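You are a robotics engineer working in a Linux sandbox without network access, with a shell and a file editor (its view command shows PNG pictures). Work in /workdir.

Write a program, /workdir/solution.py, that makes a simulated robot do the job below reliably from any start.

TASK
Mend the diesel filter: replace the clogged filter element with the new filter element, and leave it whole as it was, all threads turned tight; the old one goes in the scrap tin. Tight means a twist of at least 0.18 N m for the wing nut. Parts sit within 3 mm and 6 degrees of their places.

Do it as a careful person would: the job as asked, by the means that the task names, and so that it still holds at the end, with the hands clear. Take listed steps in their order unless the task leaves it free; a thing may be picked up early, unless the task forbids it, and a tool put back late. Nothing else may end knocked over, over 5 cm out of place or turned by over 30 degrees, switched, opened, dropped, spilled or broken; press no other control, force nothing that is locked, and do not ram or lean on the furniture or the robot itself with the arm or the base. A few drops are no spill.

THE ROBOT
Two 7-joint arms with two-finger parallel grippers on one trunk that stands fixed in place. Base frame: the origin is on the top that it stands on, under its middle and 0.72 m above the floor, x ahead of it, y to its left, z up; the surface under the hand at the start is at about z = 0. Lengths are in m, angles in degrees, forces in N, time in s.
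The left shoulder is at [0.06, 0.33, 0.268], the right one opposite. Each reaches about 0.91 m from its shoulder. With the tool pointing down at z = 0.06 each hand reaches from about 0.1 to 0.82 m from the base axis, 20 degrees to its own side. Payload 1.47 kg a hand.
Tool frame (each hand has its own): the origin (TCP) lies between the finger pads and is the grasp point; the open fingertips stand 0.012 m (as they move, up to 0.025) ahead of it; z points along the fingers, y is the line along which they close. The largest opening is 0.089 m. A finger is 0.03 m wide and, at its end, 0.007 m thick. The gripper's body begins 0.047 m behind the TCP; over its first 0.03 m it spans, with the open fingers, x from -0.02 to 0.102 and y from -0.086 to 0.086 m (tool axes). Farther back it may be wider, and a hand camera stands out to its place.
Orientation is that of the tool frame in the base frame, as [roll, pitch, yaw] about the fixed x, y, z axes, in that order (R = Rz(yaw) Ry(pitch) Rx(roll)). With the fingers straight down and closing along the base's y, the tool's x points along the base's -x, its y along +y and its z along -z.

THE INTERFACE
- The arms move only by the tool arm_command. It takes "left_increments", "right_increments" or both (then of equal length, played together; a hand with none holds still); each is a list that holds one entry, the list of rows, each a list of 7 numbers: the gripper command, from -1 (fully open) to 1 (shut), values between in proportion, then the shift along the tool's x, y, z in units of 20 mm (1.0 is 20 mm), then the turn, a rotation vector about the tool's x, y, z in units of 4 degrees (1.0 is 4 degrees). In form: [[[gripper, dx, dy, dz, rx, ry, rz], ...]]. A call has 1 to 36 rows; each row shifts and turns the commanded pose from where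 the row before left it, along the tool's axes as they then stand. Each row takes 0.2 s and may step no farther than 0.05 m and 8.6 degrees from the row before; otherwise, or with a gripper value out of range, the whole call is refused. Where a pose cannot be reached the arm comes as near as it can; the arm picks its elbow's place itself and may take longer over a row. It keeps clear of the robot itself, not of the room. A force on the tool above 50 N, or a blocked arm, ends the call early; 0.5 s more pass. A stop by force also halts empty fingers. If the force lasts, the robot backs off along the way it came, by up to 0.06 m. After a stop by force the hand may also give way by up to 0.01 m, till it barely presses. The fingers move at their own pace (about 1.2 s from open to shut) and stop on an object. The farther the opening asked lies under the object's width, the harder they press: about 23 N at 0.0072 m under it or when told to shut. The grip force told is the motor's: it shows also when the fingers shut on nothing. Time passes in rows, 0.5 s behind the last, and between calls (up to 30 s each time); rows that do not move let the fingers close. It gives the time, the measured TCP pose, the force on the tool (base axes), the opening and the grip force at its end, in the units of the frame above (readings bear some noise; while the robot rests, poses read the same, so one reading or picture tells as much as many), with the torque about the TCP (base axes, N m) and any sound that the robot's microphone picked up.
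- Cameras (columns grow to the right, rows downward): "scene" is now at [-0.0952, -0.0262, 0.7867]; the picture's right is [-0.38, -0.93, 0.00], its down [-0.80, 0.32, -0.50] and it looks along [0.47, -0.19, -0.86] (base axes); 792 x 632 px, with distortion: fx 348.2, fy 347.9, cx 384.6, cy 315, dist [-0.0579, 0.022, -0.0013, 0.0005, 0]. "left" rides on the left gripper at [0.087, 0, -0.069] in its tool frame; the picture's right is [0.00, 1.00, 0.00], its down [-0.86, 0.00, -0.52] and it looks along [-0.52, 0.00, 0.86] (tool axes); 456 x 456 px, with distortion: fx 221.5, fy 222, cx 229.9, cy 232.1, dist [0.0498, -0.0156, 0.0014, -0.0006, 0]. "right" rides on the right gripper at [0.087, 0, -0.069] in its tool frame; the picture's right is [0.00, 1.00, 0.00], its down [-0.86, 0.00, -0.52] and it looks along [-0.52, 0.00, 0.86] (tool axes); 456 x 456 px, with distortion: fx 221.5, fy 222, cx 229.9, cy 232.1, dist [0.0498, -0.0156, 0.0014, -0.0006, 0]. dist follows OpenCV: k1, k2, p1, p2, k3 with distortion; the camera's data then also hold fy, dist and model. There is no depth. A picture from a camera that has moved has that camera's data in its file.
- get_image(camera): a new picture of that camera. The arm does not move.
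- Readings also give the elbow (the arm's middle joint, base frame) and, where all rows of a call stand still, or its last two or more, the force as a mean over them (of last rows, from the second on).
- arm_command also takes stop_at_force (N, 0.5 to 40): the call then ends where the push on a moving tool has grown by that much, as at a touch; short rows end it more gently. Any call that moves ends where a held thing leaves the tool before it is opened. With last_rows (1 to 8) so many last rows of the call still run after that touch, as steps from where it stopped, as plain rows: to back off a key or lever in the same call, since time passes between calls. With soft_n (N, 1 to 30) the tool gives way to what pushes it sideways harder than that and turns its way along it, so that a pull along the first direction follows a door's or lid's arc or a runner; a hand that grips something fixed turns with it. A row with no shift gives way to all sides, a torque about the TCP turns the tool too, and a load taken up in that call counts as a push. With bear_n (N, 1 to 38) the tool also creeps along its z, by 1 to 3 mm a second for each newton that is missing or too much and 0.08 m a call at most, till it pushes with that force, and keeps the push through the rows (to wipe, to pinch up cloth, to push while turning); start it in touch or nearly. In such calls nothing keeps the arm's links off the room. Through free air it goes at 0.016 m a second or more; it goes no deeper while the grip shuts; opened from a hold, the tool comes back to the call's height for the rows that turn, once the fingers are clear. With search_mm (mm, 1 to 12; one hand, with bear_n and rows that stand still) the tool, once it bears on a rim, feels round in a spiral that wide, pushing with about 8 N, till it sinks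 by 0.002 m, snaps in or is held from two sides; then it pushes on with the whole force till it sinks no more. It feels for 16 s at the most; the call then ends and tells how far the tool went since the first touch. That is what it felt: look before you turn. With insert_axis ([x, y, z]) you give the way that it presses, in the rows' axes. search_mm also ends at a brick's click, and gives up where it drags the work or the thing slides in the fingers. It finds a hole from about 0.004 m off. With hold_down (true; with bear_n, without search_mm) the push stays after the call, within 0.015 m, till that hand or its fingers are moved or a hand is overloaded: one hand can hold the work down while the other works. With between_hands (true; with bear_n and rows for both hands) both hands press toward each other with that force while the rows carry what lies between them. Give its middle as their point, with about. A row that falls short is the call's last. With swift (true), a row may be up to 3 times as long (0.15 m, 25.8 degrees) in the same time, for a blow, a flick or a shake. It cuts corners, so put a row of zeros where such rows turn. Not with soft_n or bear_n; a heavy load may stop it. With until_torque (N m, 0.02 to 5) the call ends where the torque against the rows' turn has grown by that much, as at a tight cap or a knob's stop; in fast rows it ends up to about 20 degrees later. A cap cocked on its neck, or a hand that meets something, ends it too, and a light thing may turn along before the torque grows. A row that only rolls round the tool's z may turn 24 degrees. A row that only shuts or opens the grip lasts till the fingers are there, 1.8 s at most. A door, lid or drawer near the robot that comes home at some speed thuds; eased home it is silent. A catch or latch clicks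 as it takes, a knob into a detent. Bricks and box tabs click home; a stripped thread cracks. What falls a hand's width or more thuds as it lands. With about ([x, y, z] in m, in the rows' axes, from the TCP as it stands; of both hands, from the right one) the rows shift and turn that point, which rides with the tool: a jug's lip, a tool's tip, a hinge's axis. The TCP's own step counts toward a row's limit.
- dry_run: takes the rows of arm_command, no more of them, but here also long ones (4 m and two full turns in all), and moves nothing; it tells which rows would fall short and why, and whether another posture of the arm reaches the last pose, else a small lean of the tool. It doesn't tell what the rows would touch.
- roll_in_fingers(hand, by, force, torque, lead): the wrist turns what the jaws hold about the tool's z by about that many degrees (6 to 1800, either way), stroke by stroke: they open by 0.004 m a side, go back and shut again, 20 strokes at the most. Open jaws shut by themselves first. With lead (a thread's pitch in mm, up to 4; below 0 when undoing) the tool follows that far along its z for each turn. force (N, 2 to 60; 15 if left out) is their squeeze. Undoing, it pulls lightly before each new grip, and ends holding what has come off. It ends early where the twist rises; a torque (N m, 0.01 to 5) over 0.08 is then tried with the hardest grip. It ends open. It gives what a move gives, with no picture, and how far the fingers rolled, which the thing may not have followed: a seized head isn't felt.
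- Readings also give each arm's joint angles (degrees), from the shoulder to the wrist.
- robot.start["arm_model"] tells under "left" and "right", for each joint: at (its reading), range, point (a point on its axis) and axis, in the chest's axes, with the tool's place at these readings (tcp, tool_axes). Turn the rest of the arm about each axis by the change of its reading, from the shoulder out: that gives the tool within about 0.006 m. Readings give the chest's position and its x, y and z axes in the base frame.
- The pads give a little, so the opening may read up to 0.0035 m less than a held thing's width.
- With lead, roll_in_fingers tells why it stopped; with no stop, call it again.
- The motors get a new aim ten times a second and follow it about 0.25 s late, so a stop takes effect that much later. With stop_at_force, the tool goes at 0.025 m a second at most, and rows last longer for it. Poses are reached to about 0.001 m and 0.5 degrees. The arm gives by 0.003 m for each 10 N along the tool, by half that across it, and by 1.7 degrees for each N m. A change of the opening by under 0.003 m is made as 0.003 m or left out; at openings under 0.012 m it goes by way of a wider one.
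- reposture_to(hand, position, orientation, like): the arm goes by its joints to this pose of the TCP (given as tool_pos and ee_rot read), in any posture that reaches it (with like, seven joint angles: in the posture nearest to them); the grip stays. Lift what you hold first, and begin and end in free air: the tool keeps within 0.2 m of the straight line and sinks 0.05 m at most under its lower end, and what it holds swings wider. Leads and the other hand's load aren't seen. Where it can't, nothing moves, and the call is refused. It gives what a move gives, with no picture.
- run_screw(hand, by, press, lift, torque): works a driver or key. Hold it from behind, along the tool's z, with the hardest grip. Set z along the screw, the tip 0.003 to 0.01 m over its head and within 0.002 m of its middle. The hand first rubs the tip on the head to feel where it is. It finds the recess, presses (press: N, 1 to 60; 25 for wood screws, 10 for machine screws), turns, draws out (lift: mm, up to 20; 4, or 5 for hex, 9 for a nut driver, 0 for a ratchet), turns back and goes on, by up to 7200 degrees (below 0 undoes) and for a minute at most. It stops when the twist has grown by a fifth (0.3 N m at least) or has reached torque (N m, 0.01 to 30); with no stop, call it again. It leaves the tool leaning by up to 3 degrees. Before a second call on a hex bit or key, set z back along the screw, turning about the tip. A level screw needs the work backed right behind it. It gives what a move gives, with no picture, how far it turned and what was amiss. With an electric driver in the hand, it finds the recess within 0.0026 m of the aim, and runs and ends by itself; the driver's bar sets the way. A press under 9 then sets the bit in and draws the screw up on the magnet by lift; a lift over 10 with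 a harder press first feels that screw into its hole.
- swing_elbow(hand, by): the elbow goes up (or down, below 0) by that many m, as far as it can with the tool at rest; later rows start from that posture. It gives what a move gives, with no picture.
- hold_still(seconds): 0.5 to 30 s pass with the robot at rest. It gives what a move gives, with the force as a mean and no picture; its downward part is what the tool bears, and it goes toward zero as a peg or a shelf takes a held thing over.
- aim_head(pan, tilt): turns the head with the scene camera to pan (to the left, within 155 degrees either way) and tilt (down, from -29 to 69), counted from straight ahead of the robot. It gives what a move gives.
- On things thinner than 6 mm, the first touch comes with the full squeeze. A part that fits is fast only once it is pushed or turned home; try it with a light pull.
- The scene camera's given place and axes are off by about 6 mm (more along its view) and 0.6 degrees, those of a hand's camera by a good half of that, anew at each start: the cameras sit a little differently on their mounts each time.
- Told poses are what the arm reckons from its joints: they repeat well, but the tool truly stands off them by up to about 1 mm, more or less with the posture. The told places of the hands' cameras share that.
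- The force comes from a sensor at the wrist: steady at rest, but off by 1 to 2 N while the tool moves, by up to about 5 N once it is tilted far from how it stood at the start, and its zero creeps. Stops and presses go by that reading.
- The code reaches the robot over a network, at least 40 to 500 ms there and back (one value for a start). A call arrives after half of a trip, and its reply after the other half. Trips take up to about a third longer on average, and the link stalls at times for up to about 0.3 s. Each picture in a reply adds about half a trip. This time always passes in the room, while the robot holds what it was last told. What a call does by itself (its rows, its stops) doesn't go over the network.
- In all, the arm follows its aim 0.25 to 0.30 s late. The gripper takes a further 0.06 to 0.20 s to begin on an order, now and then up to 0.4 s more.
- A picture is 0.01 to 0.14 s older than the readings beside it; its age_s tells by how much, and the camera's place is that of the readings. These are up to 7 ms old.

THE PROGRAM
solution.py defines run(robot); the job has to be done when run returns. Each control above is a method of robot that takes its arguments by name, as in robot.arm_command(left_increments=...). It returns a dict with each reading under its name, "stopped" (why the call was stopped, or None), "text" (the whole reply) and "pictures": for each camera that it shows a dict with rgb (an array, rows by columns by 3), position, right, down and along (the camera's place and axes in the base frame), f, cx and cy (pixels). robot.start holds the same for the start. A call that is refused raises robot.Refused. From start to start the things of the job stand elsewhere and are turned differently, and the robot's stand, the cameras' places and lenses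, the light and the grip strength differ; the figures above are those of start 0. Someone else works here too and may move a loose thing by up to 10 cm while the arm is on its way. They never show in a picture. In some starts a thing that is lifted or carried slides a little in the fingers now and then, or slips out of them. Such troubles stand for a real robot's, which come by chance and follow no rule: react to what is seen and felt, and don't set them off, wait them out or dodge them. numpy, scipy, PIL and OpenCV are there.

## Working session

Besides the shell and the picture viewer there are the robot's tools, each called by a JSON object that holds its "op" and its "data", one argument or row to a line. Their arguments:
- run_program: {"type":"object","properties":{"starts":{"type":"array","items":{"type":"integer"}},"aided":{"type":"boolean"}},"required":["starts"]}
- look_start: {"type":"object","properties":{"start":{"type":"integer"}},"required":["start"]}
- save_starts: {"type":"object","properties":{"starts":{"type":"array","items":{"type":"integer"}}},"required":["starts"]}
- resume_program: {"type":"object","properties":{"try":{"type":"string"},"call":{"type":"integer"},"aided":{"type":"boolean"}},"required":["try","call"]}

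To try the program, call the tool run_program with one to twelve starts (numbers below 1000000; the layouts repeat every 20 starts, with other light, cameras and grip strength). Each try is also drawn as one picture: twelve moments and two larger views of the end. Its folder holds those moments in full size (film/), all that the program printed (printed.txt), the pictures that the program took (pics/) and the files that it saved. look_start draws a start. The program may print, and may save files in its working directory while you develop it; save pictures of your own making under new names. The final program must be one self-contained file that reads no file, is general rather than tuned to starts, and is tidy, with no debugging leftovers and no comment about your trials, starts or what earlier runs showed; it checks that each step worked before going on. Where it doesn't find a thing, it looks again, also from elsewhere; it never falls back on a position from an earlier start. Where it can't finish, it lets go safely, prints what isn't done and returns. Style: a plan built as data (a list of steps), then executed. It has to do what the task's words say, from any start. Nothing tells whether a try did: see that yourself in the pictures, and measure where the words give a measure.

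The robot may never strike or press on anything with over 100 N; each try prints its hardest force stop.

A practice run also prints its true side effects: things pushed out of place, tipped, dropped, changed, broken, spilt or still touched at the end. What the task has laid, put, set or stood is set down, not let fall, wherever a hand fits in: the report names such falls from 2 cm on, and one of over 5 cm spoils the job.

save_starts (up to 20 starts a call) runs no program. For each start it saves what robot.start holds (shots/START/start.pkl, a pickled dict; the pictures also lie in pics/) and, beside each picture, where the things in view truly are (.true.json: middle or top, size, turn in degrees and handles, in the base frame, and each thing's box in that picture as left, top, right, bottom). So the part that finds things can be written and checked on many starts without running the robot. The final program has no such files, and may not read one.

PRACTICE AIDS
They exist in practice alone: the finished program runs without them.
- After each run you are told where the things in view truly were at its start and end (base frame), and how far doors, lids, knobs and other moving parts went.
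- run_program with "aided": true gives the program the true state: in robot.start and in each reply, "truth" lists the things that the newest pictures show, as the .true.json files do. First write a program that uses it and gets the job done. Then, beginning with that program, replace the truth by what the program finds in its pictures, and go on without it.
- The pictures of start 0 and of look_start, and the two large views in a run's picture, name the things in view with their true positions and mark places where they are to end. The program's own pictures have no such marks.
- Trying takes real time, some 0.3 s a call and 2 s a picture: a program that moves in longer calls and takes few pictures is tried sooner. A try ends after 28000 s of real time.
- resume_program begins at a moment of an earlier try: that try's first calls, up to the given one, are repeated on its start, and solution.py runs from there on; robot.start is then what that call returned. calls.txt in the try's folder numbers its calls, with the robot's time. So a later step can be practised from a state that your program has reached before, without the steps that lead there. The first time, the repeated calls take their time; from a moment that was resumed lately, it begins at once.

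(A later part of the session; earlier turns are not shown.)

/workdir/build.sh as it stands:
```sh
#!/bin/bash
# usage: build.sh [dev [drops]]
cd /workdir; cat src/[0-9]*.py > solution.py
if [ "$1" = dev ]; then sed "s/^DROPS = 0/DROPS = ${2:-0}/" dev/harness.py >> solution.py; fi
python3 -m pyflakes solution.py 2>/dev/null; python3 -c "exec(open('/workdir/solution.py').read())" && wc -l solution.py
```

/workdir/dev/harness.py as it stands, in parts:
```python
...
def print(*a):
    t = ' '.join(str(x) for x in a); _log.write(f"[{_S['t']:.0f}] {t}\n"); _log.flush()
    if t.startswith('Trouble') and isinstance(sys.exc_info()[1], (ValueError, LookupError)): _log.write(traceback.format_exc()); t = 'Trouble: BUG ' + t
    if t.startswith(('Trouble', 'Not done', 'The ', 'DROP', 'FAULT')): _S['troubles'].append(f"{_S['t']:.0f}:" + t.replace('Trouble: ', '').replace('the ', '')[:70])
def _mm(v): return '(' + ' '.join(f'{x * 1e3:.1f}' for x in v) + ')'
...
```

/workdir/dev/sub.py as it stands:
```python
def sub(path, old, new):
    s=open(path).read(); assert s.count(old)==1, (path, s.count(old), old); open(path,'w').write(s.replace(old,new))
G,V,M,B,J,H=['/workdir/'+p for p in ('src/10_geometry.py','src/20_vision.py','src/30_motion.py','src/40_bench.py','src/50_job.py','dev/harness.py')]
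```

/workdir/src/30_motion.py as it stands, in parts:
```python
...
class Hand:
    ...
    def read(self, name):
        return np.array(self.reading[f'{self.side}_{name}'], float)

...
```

{"op": "run_program", "data": {
  "starts": [301,322,343,364,385,406,427,448,469,490]
}}

```text
start 301: the program ran to its end; ended at 935 s after 456 calls; force stops 0; side effects: none; picture: runs/031_start301/film.png
truly, at the start (base frame, m): new filter element middle [0.514, -0.031, 0.025], turned -86.0 degrees; filter cover middle [0.3, 0.141, 0.106], turned -90.0 degrees; copper washer middle [0.3, 0.141, 0.143], turned -90.0 degrees; wing nut middle [0.3, 0.141, 0.157], turned -90.0 degrees; scrap tin middle [0.143, -0.044, 0.028], turned 94.0 degrees; rubber seal middle [0.379, -0.159, 0.033], turned -90.0 degrees; rubber seal middle [0.321, -0.159, 0.033], turned -90.0 degrees; rubber seal middle [0.263, -0.159, 0.033], turned -90.0 degrees; filter board middle [0.3, 0.066, 0.008], turned -90.0 degrees; dust ring middle [0.379, -0.239, 0.033], turned -90.0 degrees; dust ring middle [0.321, -0.239, 0.033], turned -90.0 degrees; filter body middle [0.3, 0.141, 0.084], turned -90.0 degrees; rubber seal middle [0.205, -0.159, 0.033], turned -90.0 degrees; dust ring middle [0.263, -0.239, 0.033], turned -90.0 degrees; dust ring middle [0.205, -0.239, 0.033], turned -90.0 degrees; pebble middle [0.604, -0.166, 0.004], turned -71.0 degrees
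truly, at the end (base frame, m): new filter element middle [0.298, 0.139, 0.07], turned 45.0 degrees; filter cover middle [0.299, 0.139, 0.106], turned -94.0 degrees; copper washer middle [0.299, 0.14, 0.142], turned -91.0 degrees; wing nut middle [0.299, 0.139, 0.157], turned -106.0 degrees; clogged filter element middle [0.174, -0.045, 0.054], turned -86.0 degrees; scrap tin middle [0.174, -0.046, 0.033], turned 94.0 degrees; filter body middle [0.299, 0.139, 0.084], turned -91.0 degrees; filter board middle [0.299, 0.066, 0.008], turned -90.0 degrees; rubber seal middle [0.321, -0.159, 0.033], turned -90.0 degrees; rubber seal middle [0.263, -0.159, 0.033], turned -90.0 degrees; rubber seal middle [0.379, -0.159, 0.033], turned -90.0 degrees; rubber seal middle [0.205, -0.159, 0.033], turned -90.0 degrees; dust ring middle [0.321, -0.239, 0.033], turned -90.0 degrees; dust ring middle [0.263, -0.239, 0.033], turned -90.0 degrees; dust ring middle [0.379, -0.239, 0.033], turned -90.0 degrees; dust ring middle [0.205, -0.239, 0.033], turned -90.0 degrees
The wing nut is turned tight with 0.25 N m.
The filter is mended.

start 322: the program ran to its end; ended at 657 s after 381 calls; force stops 0; side effects: none; picture: runs/031_start322/film.png
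truly, at the start (base frame, m): new filter element middle [0.514, -0.126, 0.035], turned 54.0 degrees; filter cover middle [0.35, 0.041, 0.106], turned -90.0 degrees; copper washer middle [0.35, 0.041, 0.143], turned -90.0 degrees; wing nut middle [0.35, 0.041, 0.157], turned -90.0 degrees; scrap tin middle [0.257, -0.121, 0.033], turned 126.0 degrees; filter body middle [0.35, 0.041, 0.084], turned -90.0 degrees; rubber seal middle [0.371, -0.259, 0.033], turned -90.0 degrees; rubber seal middle [0.313, -0.259, 0.033], turned -90.0 degrees; thick short bolt middle [0.502, 0.269, 0.011], turned 67.0 degrees; rubber seal middle [0.429, -0.259, 0.033], turned -90.0 degrees; rubber seal middle [0.255, -0.259, 0.033], turned -90.0 degrees; filter board middle [0.35, -0.034, 0.008], turned -90.0 degrees; small nut middle [0.526, 0.287, 0.007], turned -30.0 degrees; dust ring middle [0.371, -0.339, 0.033], turned -90.0 degrees; dust ring middle [0.313, -0.339, 0.033], turned -90.0 degrees; thin short bolt middle [0.528, 0.305, 0.009], turned 105.0 degrees
truly, at the end (base frame, m): new filter element middle [0.35, 0.04, 0.07], turned 54.0 degrees; filter cover middle [0.35, 0.039, 0.106], turned -93.0 degrees; copper washer middle [0.35, 0.039, 0.142], turned -90.0 degrees; wing nut middle [0.35, 0.04, 0.157], turned -103.0 degrees; clogged filter element middle [0.258, -0.121, 0.054], turned -99.0 degrees; scrap tin middle [0.257, -0.121, 0.033], turned 126.0 degrees; filter body middle [0.35, 0.04, 0.084], turned -90.0 degrees; filter board middle [0.35, -0.034, 0.008], turned -90.0 degrees; rubber seal middle [0.371, -0.259, 0.033], turned -90.0 degrees; rubber seal middle [0.313, -0.259, 0.033], turned -90.0 degrees; rubber seal middle [0.429, -0.259, 0.033],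 turned -90.0 degrees; rubber seal middle [0.255, -0.259, 0.033], turned -90.0 degrees; dust ring middle [0.371, -0.339, 0.033], turned -90.0 degrees; dust ring middle [0.313, -0.339, 0.033], turned -90.0 degrees; dust ring middle [0.429, -0.339, 0.033], turned -90.0 degrees; dust ring middle [0.255, -0.339, 0.033], turned -90.0 degrees
truly, parts that move: ball stud turns from 0 (shut) to 22 (open) degrees: -0 at the start, -0 to -0 on the way, -0 at the end
The wing nut is turned tight with 0.24 N m.
The filter is mended.

start 343: the program ran to its end; ended at 1025 s after 616 calls; force stops 0; side effects: none; picture: runs/031_start343/film.png
truly, at the start (base frame, m): new filter element middle [0.564, -0.033, 0.026], turned -104.0 degrees; filter cover middle [0.35, 0.141, 0.106], turned -90.0 degrees; copper washer middle [0.35, 0.141, 0.143], turned -90.0 degrees; wing nut middle [0.35, 0.141, 0.157], turned -90.0 degrees; scrap tin middle [0.251, -0.037, 0.033], turned 30.0 degrees; rubber seal middle [0.429, -0.159, 0.033], turned -90.0 degrees; filter body middle [0.35, 0.141, 0.084], turned -90.0 degrees; rubber seal middle [0.371, -0.159, 0.033], turned -90.0 degrees; filter board middle [0.35, 0.066, 0.008], turned -90.0 degrees; rubber seal middle [0.313, -0.159, 0.033], turned -90.0 degrees; thick short bolt middle [0.502, 0.369, 0.011], turned 67.0 degrees; dust ring middle [0.429, -0.239, 0.033], turned -90.0 degrees; dust ring middle [0.371, -0.239, 0.033], turned -90.0 degrees; small nut middle [0.526, 0.387, 0.007], turned -30.0 degrees; thin short bolt middle [0.528, 0.405, 0.009], turned 105.0 degrees; rubber seal middle [0.255, -0.159, 0.033], turned -90.0 degrees
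truly, at the end (base frame, m): new filter element middle [0.351, 0.142, 0.07], turned -135.0 degrees; filter cover middle [0.35, 0.142, 0.106], turned -90.0 degrees; copper washer middle [0.35, 0.142, 0.142], turned -101.0 degrees; wing nut middle [0.35, 0.142, 0.157], turned -104.0 degrees; clogged filter element middle [0.252, -0.036, 0.054], turned -105.0 degrees; scrap tin middle [0.251, -0.037, 0.033], turned 30.0 degrees; filter body middle [0.35, 0.142, 0.084], turned -90.0 degrees; filter board middle [0.35, 0.066, 0.008], turned -90.0 degrees; rubber seal middle [0.371, -0.159, 0.033], turned -90.0 degrees; rubber seal middle [0.313, -0.159, 0.033], turned -90.0 degrees; rubber seal middle [0.429, -0.159, 0.033], turned -90.0 degrees; rubber seal middle [0.255, -0.159, 0.033], turned -90.0 degrees; dust ring middle [0.371, -0.239, 0.033], turned -90.0 degrees; dust ring middle [0.313, -0.239, 0.033], turned -90.0 degrees; dust ring middle [0.429, -0.239, 0.033], turned -90.0 degrees
truly, parts that move: ball stud turns from 0 (shut) to 22 (open) degrees: -0 at the start, -0 to -0 on the way, -0 at the end
Trouble: the part has slipped out of the hand
Trouble: the copper washer does not go onto the stud
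Trouble: the part has slipped out of the hand
The wing nut is turned tight with 0.24 N m.
The filter is mended.

start 364: the program ran to its end; ended at 818 s after 453 calls; force stops 0; side effects: none; picture: runs/031_start364/film.png
truly, at the start (base frame, m): new filter element middle [0.558, 0.027, 0.025], turned 84.0 degrees; filter cover middle [0.35, 0.191, 0.106], turned -90.0 degrees; copper washer middle [0.35, 0.191, 0.143], turned -90.0 degrees; wing nut middle [0.35, 0.191, 0.157], turned -90.0 degrees; scrap tin middle [0.305, 0.016, 0.033], turned -107.0 degrees; rubber seal middle [0.429, -0.109, 0.033], turned -90.0 degrees; rubber seal middle [0.371, -0.109, 0.033], turned -90.0 degrees; thick short bolt middle [0.502, 0.419, 0.011], turned 67.0 degrees; big nut middle [0.519, 0.471, 0.009], turned -70.0 degrees; thin short bolt middle [0.528, 0.455, 0.009], turned 105.0 degrees; small nut middle [0.526, 0.437, 0.007], turned -30.0 degrees; big nut middle [0.545, 0.477, 0.009], turned -90.0 degrees; rubber seal middle [0.313, -0.109, 0.033], turned -90.0 degrees; dust ring middle [0.429, -0.189, 0.033], turned -90.0 degrees; small nut middle [0.542, 0.426, 0.007], turned -50.0 degrees; flat washer middle [0.553, 0.443, 0.005], turned -90.0 degrees
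truly, at the end (base frame, m): new filter element middle [0.349, 0.19, 0.07], turned -120.0 degrees; filter cover middle [0.348, 0.189, 0.106], turned -89.0 degrees; copper washer middle [0.349, 0.19, 0.142], turned -90.0 degrees; wing nut middle [0.349, 0.189, 0.157], turned -103.0 degrees; clogged filter element middle [0.305, 0.016, 0.054], turned -107.0 degrees; scrap tin middle [0.305, 0.016, 0.033], turned -107.0 degrees; filter body middle [0.349, 0.189, 0.084], turned -90.0 degrees; filter board middle [0.35, 0.116, 0.008], turned -90.0 degrees; rubber seal middle [0.371, -0.109, 0.033], turned -90.0 degrees; rubber seal middle [0.313, -0.109, 0.033], turned -90.0 degrees; rubber seal middle [0.429, -0.109, 0.033], turned -90.0 degrees; rubber seal middle [0.255, -0.109, 0.033], turned -90.0 degrees; dust ring middle [0.371, -0.189, 0.033], turned -90.0 degrees; dust ring middle [0.313, -0.189, 0.033], turned -90.0 degrees; dust ring middle [0.429, -0.189, 0.033], turned -90.0 degrees
truly, parts that move: ball stud turns from 0 (shut) to 22 (open) degrees: -0 at the start, -0 to -0 on the way, -0 at the end
Trouble: the part has slipped out of the hand
The wing nut is turned tight with 0.26 N m.
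The filter is mended.

start 385: the program ran to its end; ended at 3730 s after 2791 calls; force stops 0; side effects: none; picture: runs/031_start385/film.png
truly, at the start (base frame, m): new filter element middle [0.437, -0.025, 0.05], turned 175.0 degrees; filter cover middle [0.35, 0.091, 0.106], turned -90.0 degrees; copper washer middle [0.35, 0.091, 0.143], turned -90.0 degrees; wing nut middle [0.35, 0.091, 0.157], turned -90.0 degrees; scrap tin middle [0.19, -0.064, 0.028], turned 114.0 degrees; rubber seal middle [0.371, -0.209, 0.033], turned -90.0 degrees; filter body middle [0.35, 0.091, 0.084], turned -90.0 degrees; rubber seal middle [0.429, -0.209, 0.033], turned -90.0 degrees; rubber seal middle [0.313, -0.209, 0.033], turned -90.0 degrees; filter board middle [0.35, 0.016, 0.008], turned -90.0 degrees; rubber seal middle [0.255, -0.209, 0.033], turned -90.0 degrees; dust ring middle [0.371, -0.289, 0.033], turned -90.0 degrees; dust ring middle [0.429, -0.289, 0.033], turned -90.0 degrees; dust ring middle [0.313, -0.289, 0.033], turned -90.0 degrees; dust ring middle [0.255, -0.289, 0.033], turned -90.0 degrees; thick short bolt middle [0.502, 0.319, 0.011], turned 67.0 degrees
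truly, at the end (base frame, m): new filter element middle [0.351, 0.091, 0.07], turned 176.0 degrees; filter cover middle [0.351, 0.09, 0.106], turned -90.0 degrees; copper washer middle [0.35, 0.091, 0.143], turned -90.0 degrees; wing nut middle [0.453, 0.034, 0.027], turned 44.0 degrees; clogged filter element middle [0.227, -0.069, 0.054], turned -107.0 degrees; scrap tin middle [0.227, -0.068, 0.033], turned 117.0 degrees; filter body middle [0.35, 0.091, 0.084], turned -90.0 degrees; filter board middle [0.35, 0.016, 0.008], turned -90.0 degrees; rubber seal middle [0.371, -0.209, 0.033], turned -90.0 degrees; rubber seal middle [0.313, -0.209, 0.033], turned -90.0 degrees; rubber seal middle [0.429, -0.209, 0.033], turned -90.0 degrees; rubber seal middle [0.255, -0.209, 0.033], turned -90.0 degrees; dust ring middle [0.371, -0.289, 0.033], turned -90.0 degrees; dust ring middle [0.313, -0.289, 0.033], turned -90.0 degrees; dust ring middle [0.429, -0.289, 0.033], turned -90.0 degrees; dust ring middle [0.255, -0.289, 0.033], turned -90.0 degrees
truly, parts that move: ball stud turns from 0 (shut) to 22 (open) degrees: -0 at the start, -0 to -0 on the way, -0 at the end
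Trouble: the wing nut is not where it was
Trouble: the wing nut is not to be found
Trouble: the wing nut is not to be found
Trouble: the right arm did not get there: out of reach
Trouble: the wing nut is not to be found
Trouble: the wing nut is not to be found
Trouble: the wing nut is not to be found
Trouble: the right arm did not get there: out of reach
Trouble: the right arm did not get there: out of reach
Trouble: the wing nut is not to be found
Not done: start the wing nut on its thread; tighten the wing nut; check the work

start 406: the program ran to its end; ended at 796 s after 416 calls; force stops 0; side effects: none; picture: runs/031_start406/film.png
truly, at the start (base frame, m): new filter element middle [0.561, -0.078, 0.025], turned -84.0 degrees; filter cover middle [0.35, 0.091, 0.106], turned -90.0 degrees; copper washer middle [0.35, 0.091, 0.143], turned -90.0 degrees; wing nut middle [0.35, 0.091, 0.157], turned -90.0 degrees; scrap tin middle [0.266, -0.086, 0.033], turned 28.0 degrees; filter body middle [0.35, 0.091, 0.084], turned -90.0 degrees; rubber seal middle [0.371, -0.209, 0.033], turned -90.0 degrees; rubber seal middle [0.429, -0.209, 0.033], turned -90.0 degrees; rubber seal middle [0.313, -0.209, 0.033], turned -90.0 degrees; filter board middle [0.35, 0.016, 0.008], turned -90.0 degrees; rubber seal middle [0.255, -0.209, 0.033], turned -90.0 degrees; dust ring middle [0.371, -0.289, 0.033], turned -90.0 degrees; dust ring middle [0.429, -0.289, 0.033], turned -90.0 degrees; dust ring middle [0.313, -0.289, 0.033], turned -90.0 degrees; thick short bolt middle [0.502, 0.319, 0.011], turned 67.0 degrees; dust ring middle [0.255, -0.289, 0.033], turned -90.0 degrees
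truly, at the end (base frame, m): new filter element middle [0.35, 0.091, 0.07], turned -75.0 degrees; filter cover middle [0.351, 0.09, 0.106], turned -90.0 degrees; copper washer middle [0.35, 0.09, 0.142], turned -106.0 degrees; wing nut middle [0.35, 0.09, 0.157], turned -104.0 degrees; clogged filter element middle [0.266, -0.086, 0.054], turned -107.0 degrees; scrap tin middle [0.266, -0.086, 0.033], turned 28.0 degrees; filter body middle [0.35, 0.09, 0.084], turned -90.0 degrees; filter board middle [0.35, 0.016, 0.008], turned -90.0 degrees; rubber seal middle [0.371, -0.209, 0.033], turned -90.0 degrees; rubber seal middle [0.313, -0.209, 0.033], turned -90.0 degrees; rubber seal middle [0.429, -0.209, 0.033], turned -90.0 degrees; rubber seal middle [0.255, -0.209, 0.033], turned -90.0 degrees; dust ring middle [0.371, -0.289, 0.033], turned -90.0 degrees; dust ring middle [0.313, -0.289, 0.033], turned -90.0 degrees; dust ring middle [0.429, -0.289, 0.033], turned -90.0 degrees
truly, parts that move: ball stud turns from 0 (shut) to 22 (open) degrees: -0 at the start, -0 to -0 on the way, -0 at the end
The wing nut is turned tight with 0.25 N m.
The filter is mended.

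start 427: the program ran to its end; ended at 710 s after 418 calls; force stops 0; side effects: none; picture: runs/031_start427/film.png
truly, at the start (base frame, m): new filter element middle [0.403, -0.127, 0.05], turned 161.0 degrees; filter cover middle [0.3, 0.041, 0.106], turned -90.0 degrees; copper washer middle [0.3, 0.041, 0.143], turned -90.0 degrees; wing nut middle [0.3, 0.041, 0.157], turned -90.0 degrees; scrap tin middle [0.196, -0.126, 0.033], turned 148.0 degrees; rubber seal middle [0.379, -0.259, 0.033], turned -90.0 degrees; rubber seal middle [0.321, -0.259, 0.033], turned -90.0 degrees; dust ring middle [0.379, -0.339, 0.033], turned -90.0 degrees; dust ring middle [0.321, -0.339, 0.033], turned -90.0 degrees; rubber seal middle [0.263, -0.259, 0.033], turned -90.0 degrees; dust ring middle [0.263, -0.339, 0.033], turned -90.0 degrees; rubber seal middle [0.205, -0.259, 0.033], turned -90.0 degrees; dust ring middle [0.205, -0.339, 0.033], turned -90.0 degrees; pebble middle [0.604, -0.266, 0.004], turned -71.0 degrees; lorry joint cross middle [0.28, -0.486, 0.094], turned -90.0 degrees; filter board middle [0.3, -0.034, 0.008], turned -90.0 degrees
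truly, at the end (base frame, m): new filter element middle [0.301, 0.042, 0.07], turned 161.0 degrees; filter cover middle [0.3, 0.043, 0.106], turned -90.0 degrees; copper washer middle [0.301, 0.043, 0.142], turned -87.0 degrees; wing nut middle [0.3, 0.042, 0.157], turned -102.0 degrees; clogged filter element middle [0.196, -0.126, 0.054], turned -77.0 degrees; scrap tin middle [0.196, -0.126, 0.033], turned 148.0 degrees; filter body middle [0.3, 0.042, 0.084], turned -90.0 degrees; filter board middle [0.3, -0.034, 0.008], turned -90.0 degrees; rubber seal middle [0.321, -0.259, 0.033], turned -90.0 degrees; rubber seal middle [0.263, -0.259, 0.033], turned -90.0 degrees; rubber seal middle [0.379, -0.259, 0.033], turned -90.0 degrees; rubber seal middle [0.205, -0.259, 0.033], turned -90.0 degrees; dust ring middle [0.321, -0.339, 0.033], turned -90.0 degrees; dust ring middle [0.263, -0.339, 0.033], turned -90.0 degrees; dust ring middle [0.379, -0.339, 0.033], turned -90.0 degrees
truly, parts that move: ball stud turns from 0 (shut) to 22 (open) degrees: -0 at the start, -0 to -0 on the way, -0 at the end
Trouble: the part has slipped out of the hand
Trouble: the jaws did not close on the copper washer
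The wing nut is turned tight with 0.24 N m.
The filter is mended.

start 448: the program ran to its end; ended at 672 s after 385 calls; force stops 0; side effects: none; picture: runs/031_start448/film.png
truly, at the start (base frame, m): new filter element middle [0.439, -0.023, 0.05], turned 93.0 degrees; filter cover middle [0.35, 0.091, 0.106], turned -90.0 degrees; copper washer middle [0.35, 0.091, 0.143], turned -90.0 degrees; wing nut middle [0.35, 0.091, 0.157], turned -90.0 degrees; scrap tin middle [0.29, -0.084, 0.033], turned -90.0 degrees; rubber seal middle [0.429, -0.209, 0.033], turned -90.0 degrees; rubber seal middle [0.371, -0.209, 0.033], turned -90.0 degrees; filter board middle [0.35, 0.016, 0.008], turned -90.0 degrees; rubber seal middle [0.313, -0.209, 0.033], turned -90.0 degrees; dust ring middle [0.429, -0.289, 0.033], turned -90.0 degrees; filter body middle [0.35, 0.091, 0.084], turned -90.0 degrees; dust ring middle [0.371, -0.289, 0.033], turned -90.0 degrees; pebble middle [0.654, -0.216, 0.004], turned -71.0 degrees; rubber seal middle [0.255, -0.209, 0.033], turned -90.0 degrees; dust ring middle [0.313, -0.289, 0.033], turned -90.0 degrees; leaflet middle [0.806, -0.182, 0.133], turned -88.0 degrees
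truly, at the end (base frame, m): new filter element middle [0.35, 0.091, 0.07], turned 63.0 degrees; filter cover middle [0.35, 0.092, 0.106], turned -90.0 degrees; copper washer middle [0.351, 0.092, 0.142], turned -90.0 degrees; wing nut middle [0.35, 0.091, 0.157], turned -103.0 degrees; clogged filter element middle [0.29, -0.084, 0.054], turned -90.0 degrees; scrap tin middle [0.29, -0.084, 0.033], turned -90.0 degrees; filter body middle [0.35, 0.091, 0.084], turned -90.0 degrees; filter board middle [0.35, 0.016, 0.008], turned -90.0 degrees; rubber seal middle [0.371, -0.209, 0.033], turned -90.0 degrees; rubber seal middle [0.313, -0.209, 0.033], turned -90.0 degrees; rubber seal middle [0.429, -0.209, 0.033], turned -90.0 degrees; rubber seal middle [0.255, -0.209, 0.033], turned -90.0 degrees; dust ring middle [0.371, -0.289, 0.033], turned -90.0 degrees; dust ring middle [0.313, -0.289, 0.033], turned -90.0 degrees; dust ring middle [0.429, -0.289, 0.033], turned -90.0 degrees
truly, parts that move: ball stud turns from 0 (shut) to 22 (open) degrees: -0 at the start, -0 to -0 on the way, -0 at the end
The wing nut is turned tight with 0.24 N m.
The filter is mended.

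start 469: the program ran to its end; ended at 677 s after 406 calls; force stops 0; side effects: none; picture: runs/031_start469/film.png
truly, at the start (base frame, m): new filter element middle [0.429, -0.078, 0.05], turned 70.0 degrees; filter cover middle [0.35, 0.041, 0.106], turned -90.0 degrees; copper washer middle [0.35, 0.041, 0.143], turned -90.0 degrees; wing nut middle [0.35, 0.041, 0.157], turned -90.0 degrees; scrap tin middle [0.274, -0.152, 0.033], turned 96.0 degrees; rubber seal middle [0.371, -0.259, 0.033], turned -90.0 degrees; rubber seal middle [0.313, -0.259, 0.033], turned -90.0 degrees; rubber seal middle [0.429, -0.259, 0.033], turned -90.0 degrees; rubber seal middle [0.255, -0.259, 0.033], turned -90.0 degrees; filter body middle [0.35, 0.041, 0.084], turned -90.0 degrees; dust ring middle [0.371, -0.339, 0.033], turned -90.0 degrees; filter board middle [0.35, -0.034, 0.008], turned -90.0 degrees; dust ring middle [0.313, -0.339, 0.033], turned -90.0 degrees; dust ring middle [0.429, -0.339, 0.033], turned -90.0 degrees; dust ring middle [0.255, -0.339, 0.033], turned -90.0 degrees; thick short bolt middle [0.502, 0.269, 0.011], turned 67.0 degrees
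truly, at the end (base frame, m): new filter element middle [0.351, 0.04, 0.07], turned 41.0 degrees; filter cover middle [0.35, 0.04, 0.106], turned -90.0 degrees; copper washer middle [0.349, 0.04, 0.142], turned -90.0 degrees; wing nut middle [0.35, 0.04, 0.157], turned -105.0 degrees; clogged filter element middle [0.274, -0.152, 0.054], turned -84.0 degrees; scrap tin middle [0.274, -0.152, 0.033], turned 96.0 degrees; filter body middle [0.35, 0.04, 0.084], turned -90.0 degrees; filter board middle [0.35, -0.034, 0.008], turned -90.0 degrees; rubber seal middle [0.371, -0.259, 0.033], turned -90.0 degrees; rubber seal middle [0.313, -0.259, 0.033], turned -90.0 degrees; rubber seal middle [0.429, -0.259, 0.033], turned -90.0 degrees; rubber seal middle [0.255, -0.259, 0.033], turned -90.0 degrees; dust ring middle [0.371, -0.339, 0.033], turned -90.0 degrees; dust ring middle [0.313, -0.339, 0.033], turned -90.0 degrees; dust ring middle [0.429, -0.339, 0.033], turned -90.0 degrees; dust ring middle [0.255, -0.339, 0.033], turned -90.0 degrees
truly, parts that move: ball stud turns from 0 (shut) to 22 (open) degrees: -0 at the start, -0 to -0 on the way, -0 at the end
Trouble: the pressure plate is not where it was
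The wing nut is turned tight with 0.26 N m.
The filter is mended.

start 490: the program ran to its end; ended at 695 s after 383 calls; force stops 0; side effects: none; picture: runs/031_start490/film.png
truly, at the start (base frame, m): new filter element middle [0.519, -0.09, 0.035], turned -49.0 degrees; filter cover middle [0.35, 0.091, 0.106], turned -90.0 degrees; copper washer middle [0.35, 0.091, 0.143], turned -90.0 degrees; wing nut middle [0.35, 0.091, 0.157], turned -90.0 degrees; scrap tin middle [0.393, -0.088, 0.033], turned 22.0 degrees; filter body middle [0.35, 0.091, 0.084], turned -90.0 degrees; rubber seal middle [0.371, -0.209, 0.033], turned -90.0 degrees; rubber seal middle [0.429, -0.209, 0.033], turned -90.0 degrees; rubber seal middle [0.313, -0.209, 0.033], turned -90.0 degrees; filter board middle [0.35, 0.016, 0.008], turned -90.0 degrees; rubber seal middle [0.255, -0.209, 0.033], turned -90.0 degrees; dust ring middle [0.371, -0.289, 0.033], turned -90.0 degrees; dust ring middle [0.429, -0.289, 0.033], turned -90.0 degrees; dust ring middle [0.313, -0.289, 0.033], turned -90.0 degrees; thick short bolt middle [0.502, 0.319, 0.011], turned 67.0 degrees; dust ring middle [0.255, -0.289, 0.033], turned -90.0 degrees
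truly, at the end (base frame, m): new filter element middle [0.349, 0.09, 0.07], turned -49.0 degrees; filter cover middle [0.35, 0.09, 0.106], turned -90.0 degrees; copper washer middle [0.35, 0.09, 0.142], turned -90.0 degrees; wing nut middle [0.349, 0.09, 0.157], turned -103.0 degrees; clogged filter element middle [0.393, -0.088, 0.054], turned -68.0 degrees; scrap tin middle [0.392, -0.088, 0.033], turned 22.0 degrees; filter body middle [0.349, 0.09, 0.084], turned -90.0 degrees; filter board middle [0.349, 0.016, 0.008], turned -90.0 degrees; rubber seal middle [0.371, -0.209, 0.033], turned -90.0 degrees; rubber seal middle [0.313, -0.209, 0.033], turned -90.0 degrees; rubber seal middle [0.429, -0.209, 0.033], turned -90.0 degrees; rubber seal middle [0.255, -0.209, 0.033], turned -90.0 degrees; dust ring middle [0.371, -0.289, 0.033], turned -90.0 degrees; dust ring middle [0.313, -0.289, 0.033], turned -90.0 degrees; dust ring middle [0.429, -0.289, 0.033], turned -90.0 degrees
truly, parts that move: ball stud turns from 0 (shut) to 22 (open) degrees: -0 at the start, -0 to -0 on the way, -0 at the end
The wing nut is turned tight with 0.25 N m.
The filter is mended.
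```

```bash
cd /workdir && ls runs/031_start385 runs/031_start385/pics | head -20; ls runs/031_start385/pics/*.png | wc -l; head -c 600 runs/031_start385/pics/$(ls runs/031_start385/pics | grep json | sed -n 60p); echo; grep -n "get_image" runs/031_start385/calls.txt | sed -n 50,90p | awk '{printf "%s ", $0} END {print ""}' | cut -c1-1800
```

```text
runs/031_start385:
calls.txt
film
film.png
pics
printed.txt
solution.py

runs/031_start385/pics:
000_left.json
000_left.png
000_right.json
000_right.png
000_scene.json
000_scene.png
003_right.json
003_right.png
007_right.json
007_right.png
010_right.json
584
{"position": [0.3253, 0.0901, 0.3318], "right": [0.0007, 1.0, -0.0031], "down": [0.8557, 0.001, 0.5175], "along": [0.5175, -0.003, -0.8557], "f": 221.5, "cx": 229.9, "cy": 232.1, "fy": 222.0, "dist": [0.0498, -0.0156, 0.0014, -0.0006, 0], "model": "radial", "age_s": 0.029}
276:276 456.2 s get_image 280:280 459.9 s get_image 284:284 463.0 s get_image 289:289 474.1 s get_image 297:297 492.4 s get_image 307:307 504.9 s get_image 311:311 507.8 s get_image 315:315 510.8 s get_image 321:321 522.5 s get_image 324:324 525.9 s get_image 329:329 533.0 s get_image 338:338 550.6 s get_image 344:344 558.4 s get_image 347:347 561.5 s get_image 352:352 570.7 s get_image 356:356 578.1 s get_image 361:361 584.8 s get_image 369:369 597.8 s get_image 375:375 602.6 s get_image 378:378 605.9 s get_image 383:383 612.9 s get_image 391:391 628.4 s get_image 397:397 633.4 s get_image 400:400 636.2 s get_image 405:405 642.3 s get_image 413:413 653.2 s get_image 419:419 660.7 s get_image 427:427 672.2 s get_image 431:431 675.4 s get_image 435:435 678.3 s get_image 439:439 694.0 s get_image 442:442 695.9 s get_image 445:445 699.1 s get_image 448:448 702.3 s get_image 452:452 710.1 s get_image 456:456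 713.2 s get_image 460:460 716.1 s get_image 464:464 726.5 s get_image 466:466 728.0 s get_image 468:468 729.5 s get_image 472:472 755.9 s get_image 
```

View /workdir/runs/031_start385/film.png

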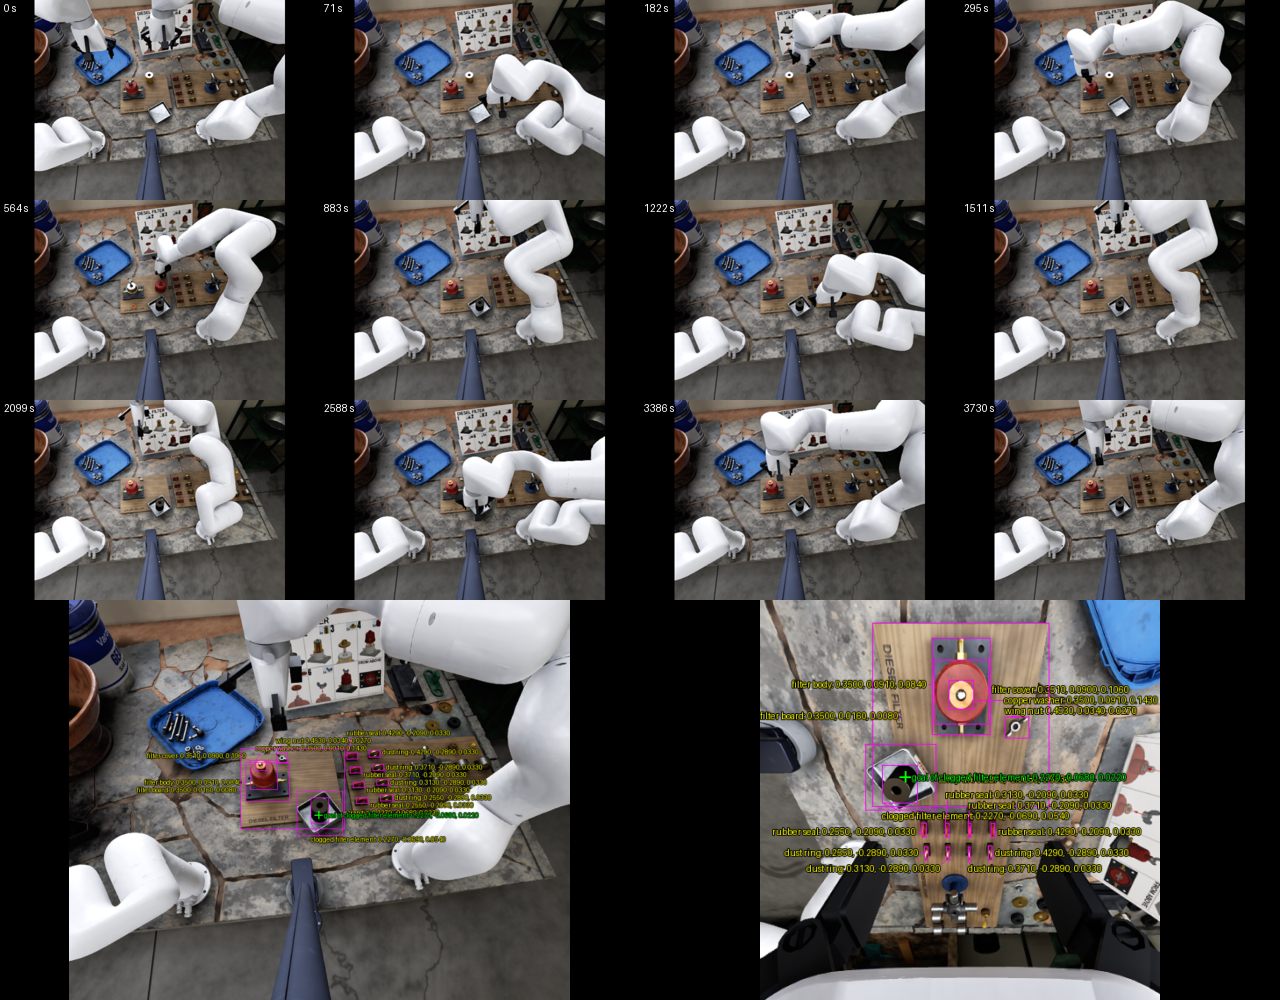

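```bash
cd /workdir && python3 - <<'E'
exec(open('/workdir/dev/sub.py').read())
sub(H,"    if t.startswith(('Trouble', 'Not done'","    if 'not to be found' in t:\n        _S['nf'] = _S.get('nf', 0) + 1\n        if _S['nf'] >= NOTFOUND: raise RuntimeError('cut short')\n    if t.startswith(('Trouble', 'Not done'")
sub(H,"DROPS = 0\n","DROPS = 0\nNOTFOUND = 1\n")
E
./build.sh dev 0
```

```text
1956 solution.py
```

{"op": "run_program", "data": {
  "starts": [385,343],
  "aided": true
}}

```text
start 385: the program ran to its end; ended at 751 s after 464 calls; force stops 0; side effects: none; picture: runs/032_start385/film.png
truly, at the start (base frame, m): new filter element middle [0.437, -0.025, 0.05], turned 175.0 degrees; filter cover middle [0.35, 0.091, 0.106], turned -90.0 degrees; copper washer middle [0.35, 0.091, 0.143], turned -90.0 degrees; wing nut middle [0.35, 0.091, 0.157], turned -90.0 degrees; scrap tin middle [0.19, -0.064, 0.028], turned 114.0 degrees; rubber seal middle [0.371, -0.209, 0.033], turned -90.0 degrees; filter body middle [0.35, 0.091, 0.084], turned -90.0 degrees; rubber seal middle [0.429, -0.209, 0.033], turned -90.0 degrees; rubber seal middle [0.313, -0.209, 0.033], turned -90.0 degrees; filter board middle [0.35, 0.016, 0.008], turned -90.0 degrees; rubber seal middle [0.255, -0.209, 0.033], turned -90.0 degrees; dust ring middle [0.371, -0.289, 0.033], turned -90.0 degrees; dust ring middle [0.429, -0.289, 0.033], turned -90.0 degrees; dust ring middle [0.313, -0.289, 0.033], turned -90.0 degrees; dust ring middle [0.255, -0.289, 0.033], turned -90.0 degrees; thick short bolt middle [0.502, 0.319, 0.011], turned 67.0 degrees
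truly, at the end (base frame, m): new filter element middle [0.35, 0.091, 0.07], turned 175.0 degrees; filter cover middle [0.351, 0.09, 0.106], turned -90.0 degrees; copper washer middle [0.351, 0.091, 0.142], turned -90.0 degrees; wing nut middle [0.35, 0.09, 0.157], turned -101.0 degrees; clogged filter element middle [0.228, -0.066, 0.054], turned -109.0 degrees; scrap tin middle [0.228, -0.066, 0.033], turned 117.0 degrees; filter body middle [0.35, 0.09, 0.084], turned -90.0 degrees; filter board middle [0.35, 0.016, 0.008], turned -90.0 degrees; rubber seal middle [0.371, -0.209, 0.033], turned -90.0 degrees; rubber seal middle [0.313, -0.209, 0.033], turned -90.0 degrees; rubber seal middle [0.429, -0.209, 0.033], turned -90.0 degrees; rubber seal middle [0.255, -0.209, 0.033], turned -90.0 degrees; dust ring middle [0.371, -0.289, 0.033], turned -90.0 degrees; dust ring middle [0.313, -0.289, 0.033], turned -90.0 degrees; dust ring middle [0.429, -0.289, 0.033], turned -90.0 degrees
truly, parts that move: ball stud turns from 0 (shut) to 22 (open) degrees: -0 at the start, -0 to -0 on the way, -0 at the end
729:The wing nut is turned tight with 0.23 N m. | 751:The filter is mended. t=751

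start 343: the program ran to its end; ended at 1255 s after 780 calls; force stops 0; side effects: none; picture: runs/032_start343/film.png
truly, at the start (base frame, m): new filter element middle [0.564, -0.033, 0.026], turned -104.0 degrees; filter cover middle [0.35, 0.141, 0.106], turned -90.0 degrees; copper washer middle [0.35, 0.141, 0.143], turned -90.0 degrees; wing nut middle [0.35, 0.141, 0.157], turned -90.0 degrees; scrap tin middle [0.251, -0.037, 0.033], turned 30.0 degrees; rubber seal middle [0.429, -0.159, 0.033], turned -90.0 degrees; filter body middle [0.35, 0.141, 0.084], turned -90.0 degrees; rubber seal middle [0.371, -0.159, 0.033], turned -90.0 degrees; filter board middle [0.35, 0.066, 0.008], turned -90.0 degrees; rubber seal middle [0.313, -0.159, 0.033], turned -90.0 degrees; thick short bolt middle [0.502, 0.369, 0.011], turned 67.0 degrees; dust ring middle [0.429, -0.239, 0.033], turned -90.0 degrees; dust ring middle [0.371, -0.239, 0.033], turned -90.0 degrees; small nut middle [0.526, 0.387, 0.007], turned -30.0 degrees; thin short bolt middle [0.528, 0.405, 0.009], turned 105.0 degrees; rubber seal middle [0.255, -0.159, 0.033], turned -90.0 degrees
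truly, at the end (base frame, m): new filter element middle [0.35, 0.141, 0.07], turned -170.0 degrees; filter cover middle [0.351, 0.141, 0.106], turned -90.0 degrees; copper washer middle [0.35, 0.141, 0.142], turned 143.0 degrees; wing nut middle [0.35, 0.141, 0.157], turned -106.0 degrees; clogged filter element middle [0.252, -0.036, 0.054], turned -105.0 degrees; scrap tin middle [0.251, -0.037, 0.033], turned 30.0 degrees; filter body middle [0.35, 0.141, 0.084], turned -90.0 degrees; filter board middle [0.35, 0.066, 0.008], turned -90.0 degrees; rubber seal middle [0.371, -0.159, 0.033], turned -90.0 degrees; rubber seal middle [0.313, -0.159, 0.033], turned -90.0 degrees; rubber seal middle [0.429, -0.159, 0.033], turned -90.0 degrees; rubber seal middle [0.255, -0.159, 0.033], turned -90.0 degrees; dust ring middle [0.371, -0.239, 0.033], turned -90.0 degrees; dust ring middle [0.313, -0.239, 0.033], turned -90.0 degrees; dust ring middle [0.429, -0.239, 0.033], turned -90.0 degrees
truly, parts that move: ball stud turns from 0 (shut) to 22 (open) degrees: -0 at the start, -0 to -0 on the way, -0 at the end
110:part has slipped out of hand | 314:part has slipped out of hand | 802:part has slipped out of hand | 918:part has slipped out of hand | 1034:part has slipped out of hand | 1228:The wing nut is turned tight with 0.27 N m. | 1255:The filter is mended. t=1255
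```

```bash
cd /workdir && ./build.sh && cmp solution.py final_v1.py && echo same && wc -l src/*.py && cat build.sh
```

```text
1855 solution.py
same
  244 src/10_geometry.py
  407 src/20_vision.py
  184 src/30_motion.py
  341 src/40_bench.py
  679 src/50_job.py
 1855 total
#!/bin/bash
# usage: build.sh [dev [drops]]
cd /workdir; cat src/[0-9]*.py > solution.py
if [ "$1" = dev ]; then sed "s/^DROPS = 0/DROPS = ${2:-0}/" dev/harness.py >> solution.py; fi
python3 -m pyflakes solution.py 2>/dev/null; python3 -c "exec(open('/workdir/solution.py').read())" && wc -l solution.py
```

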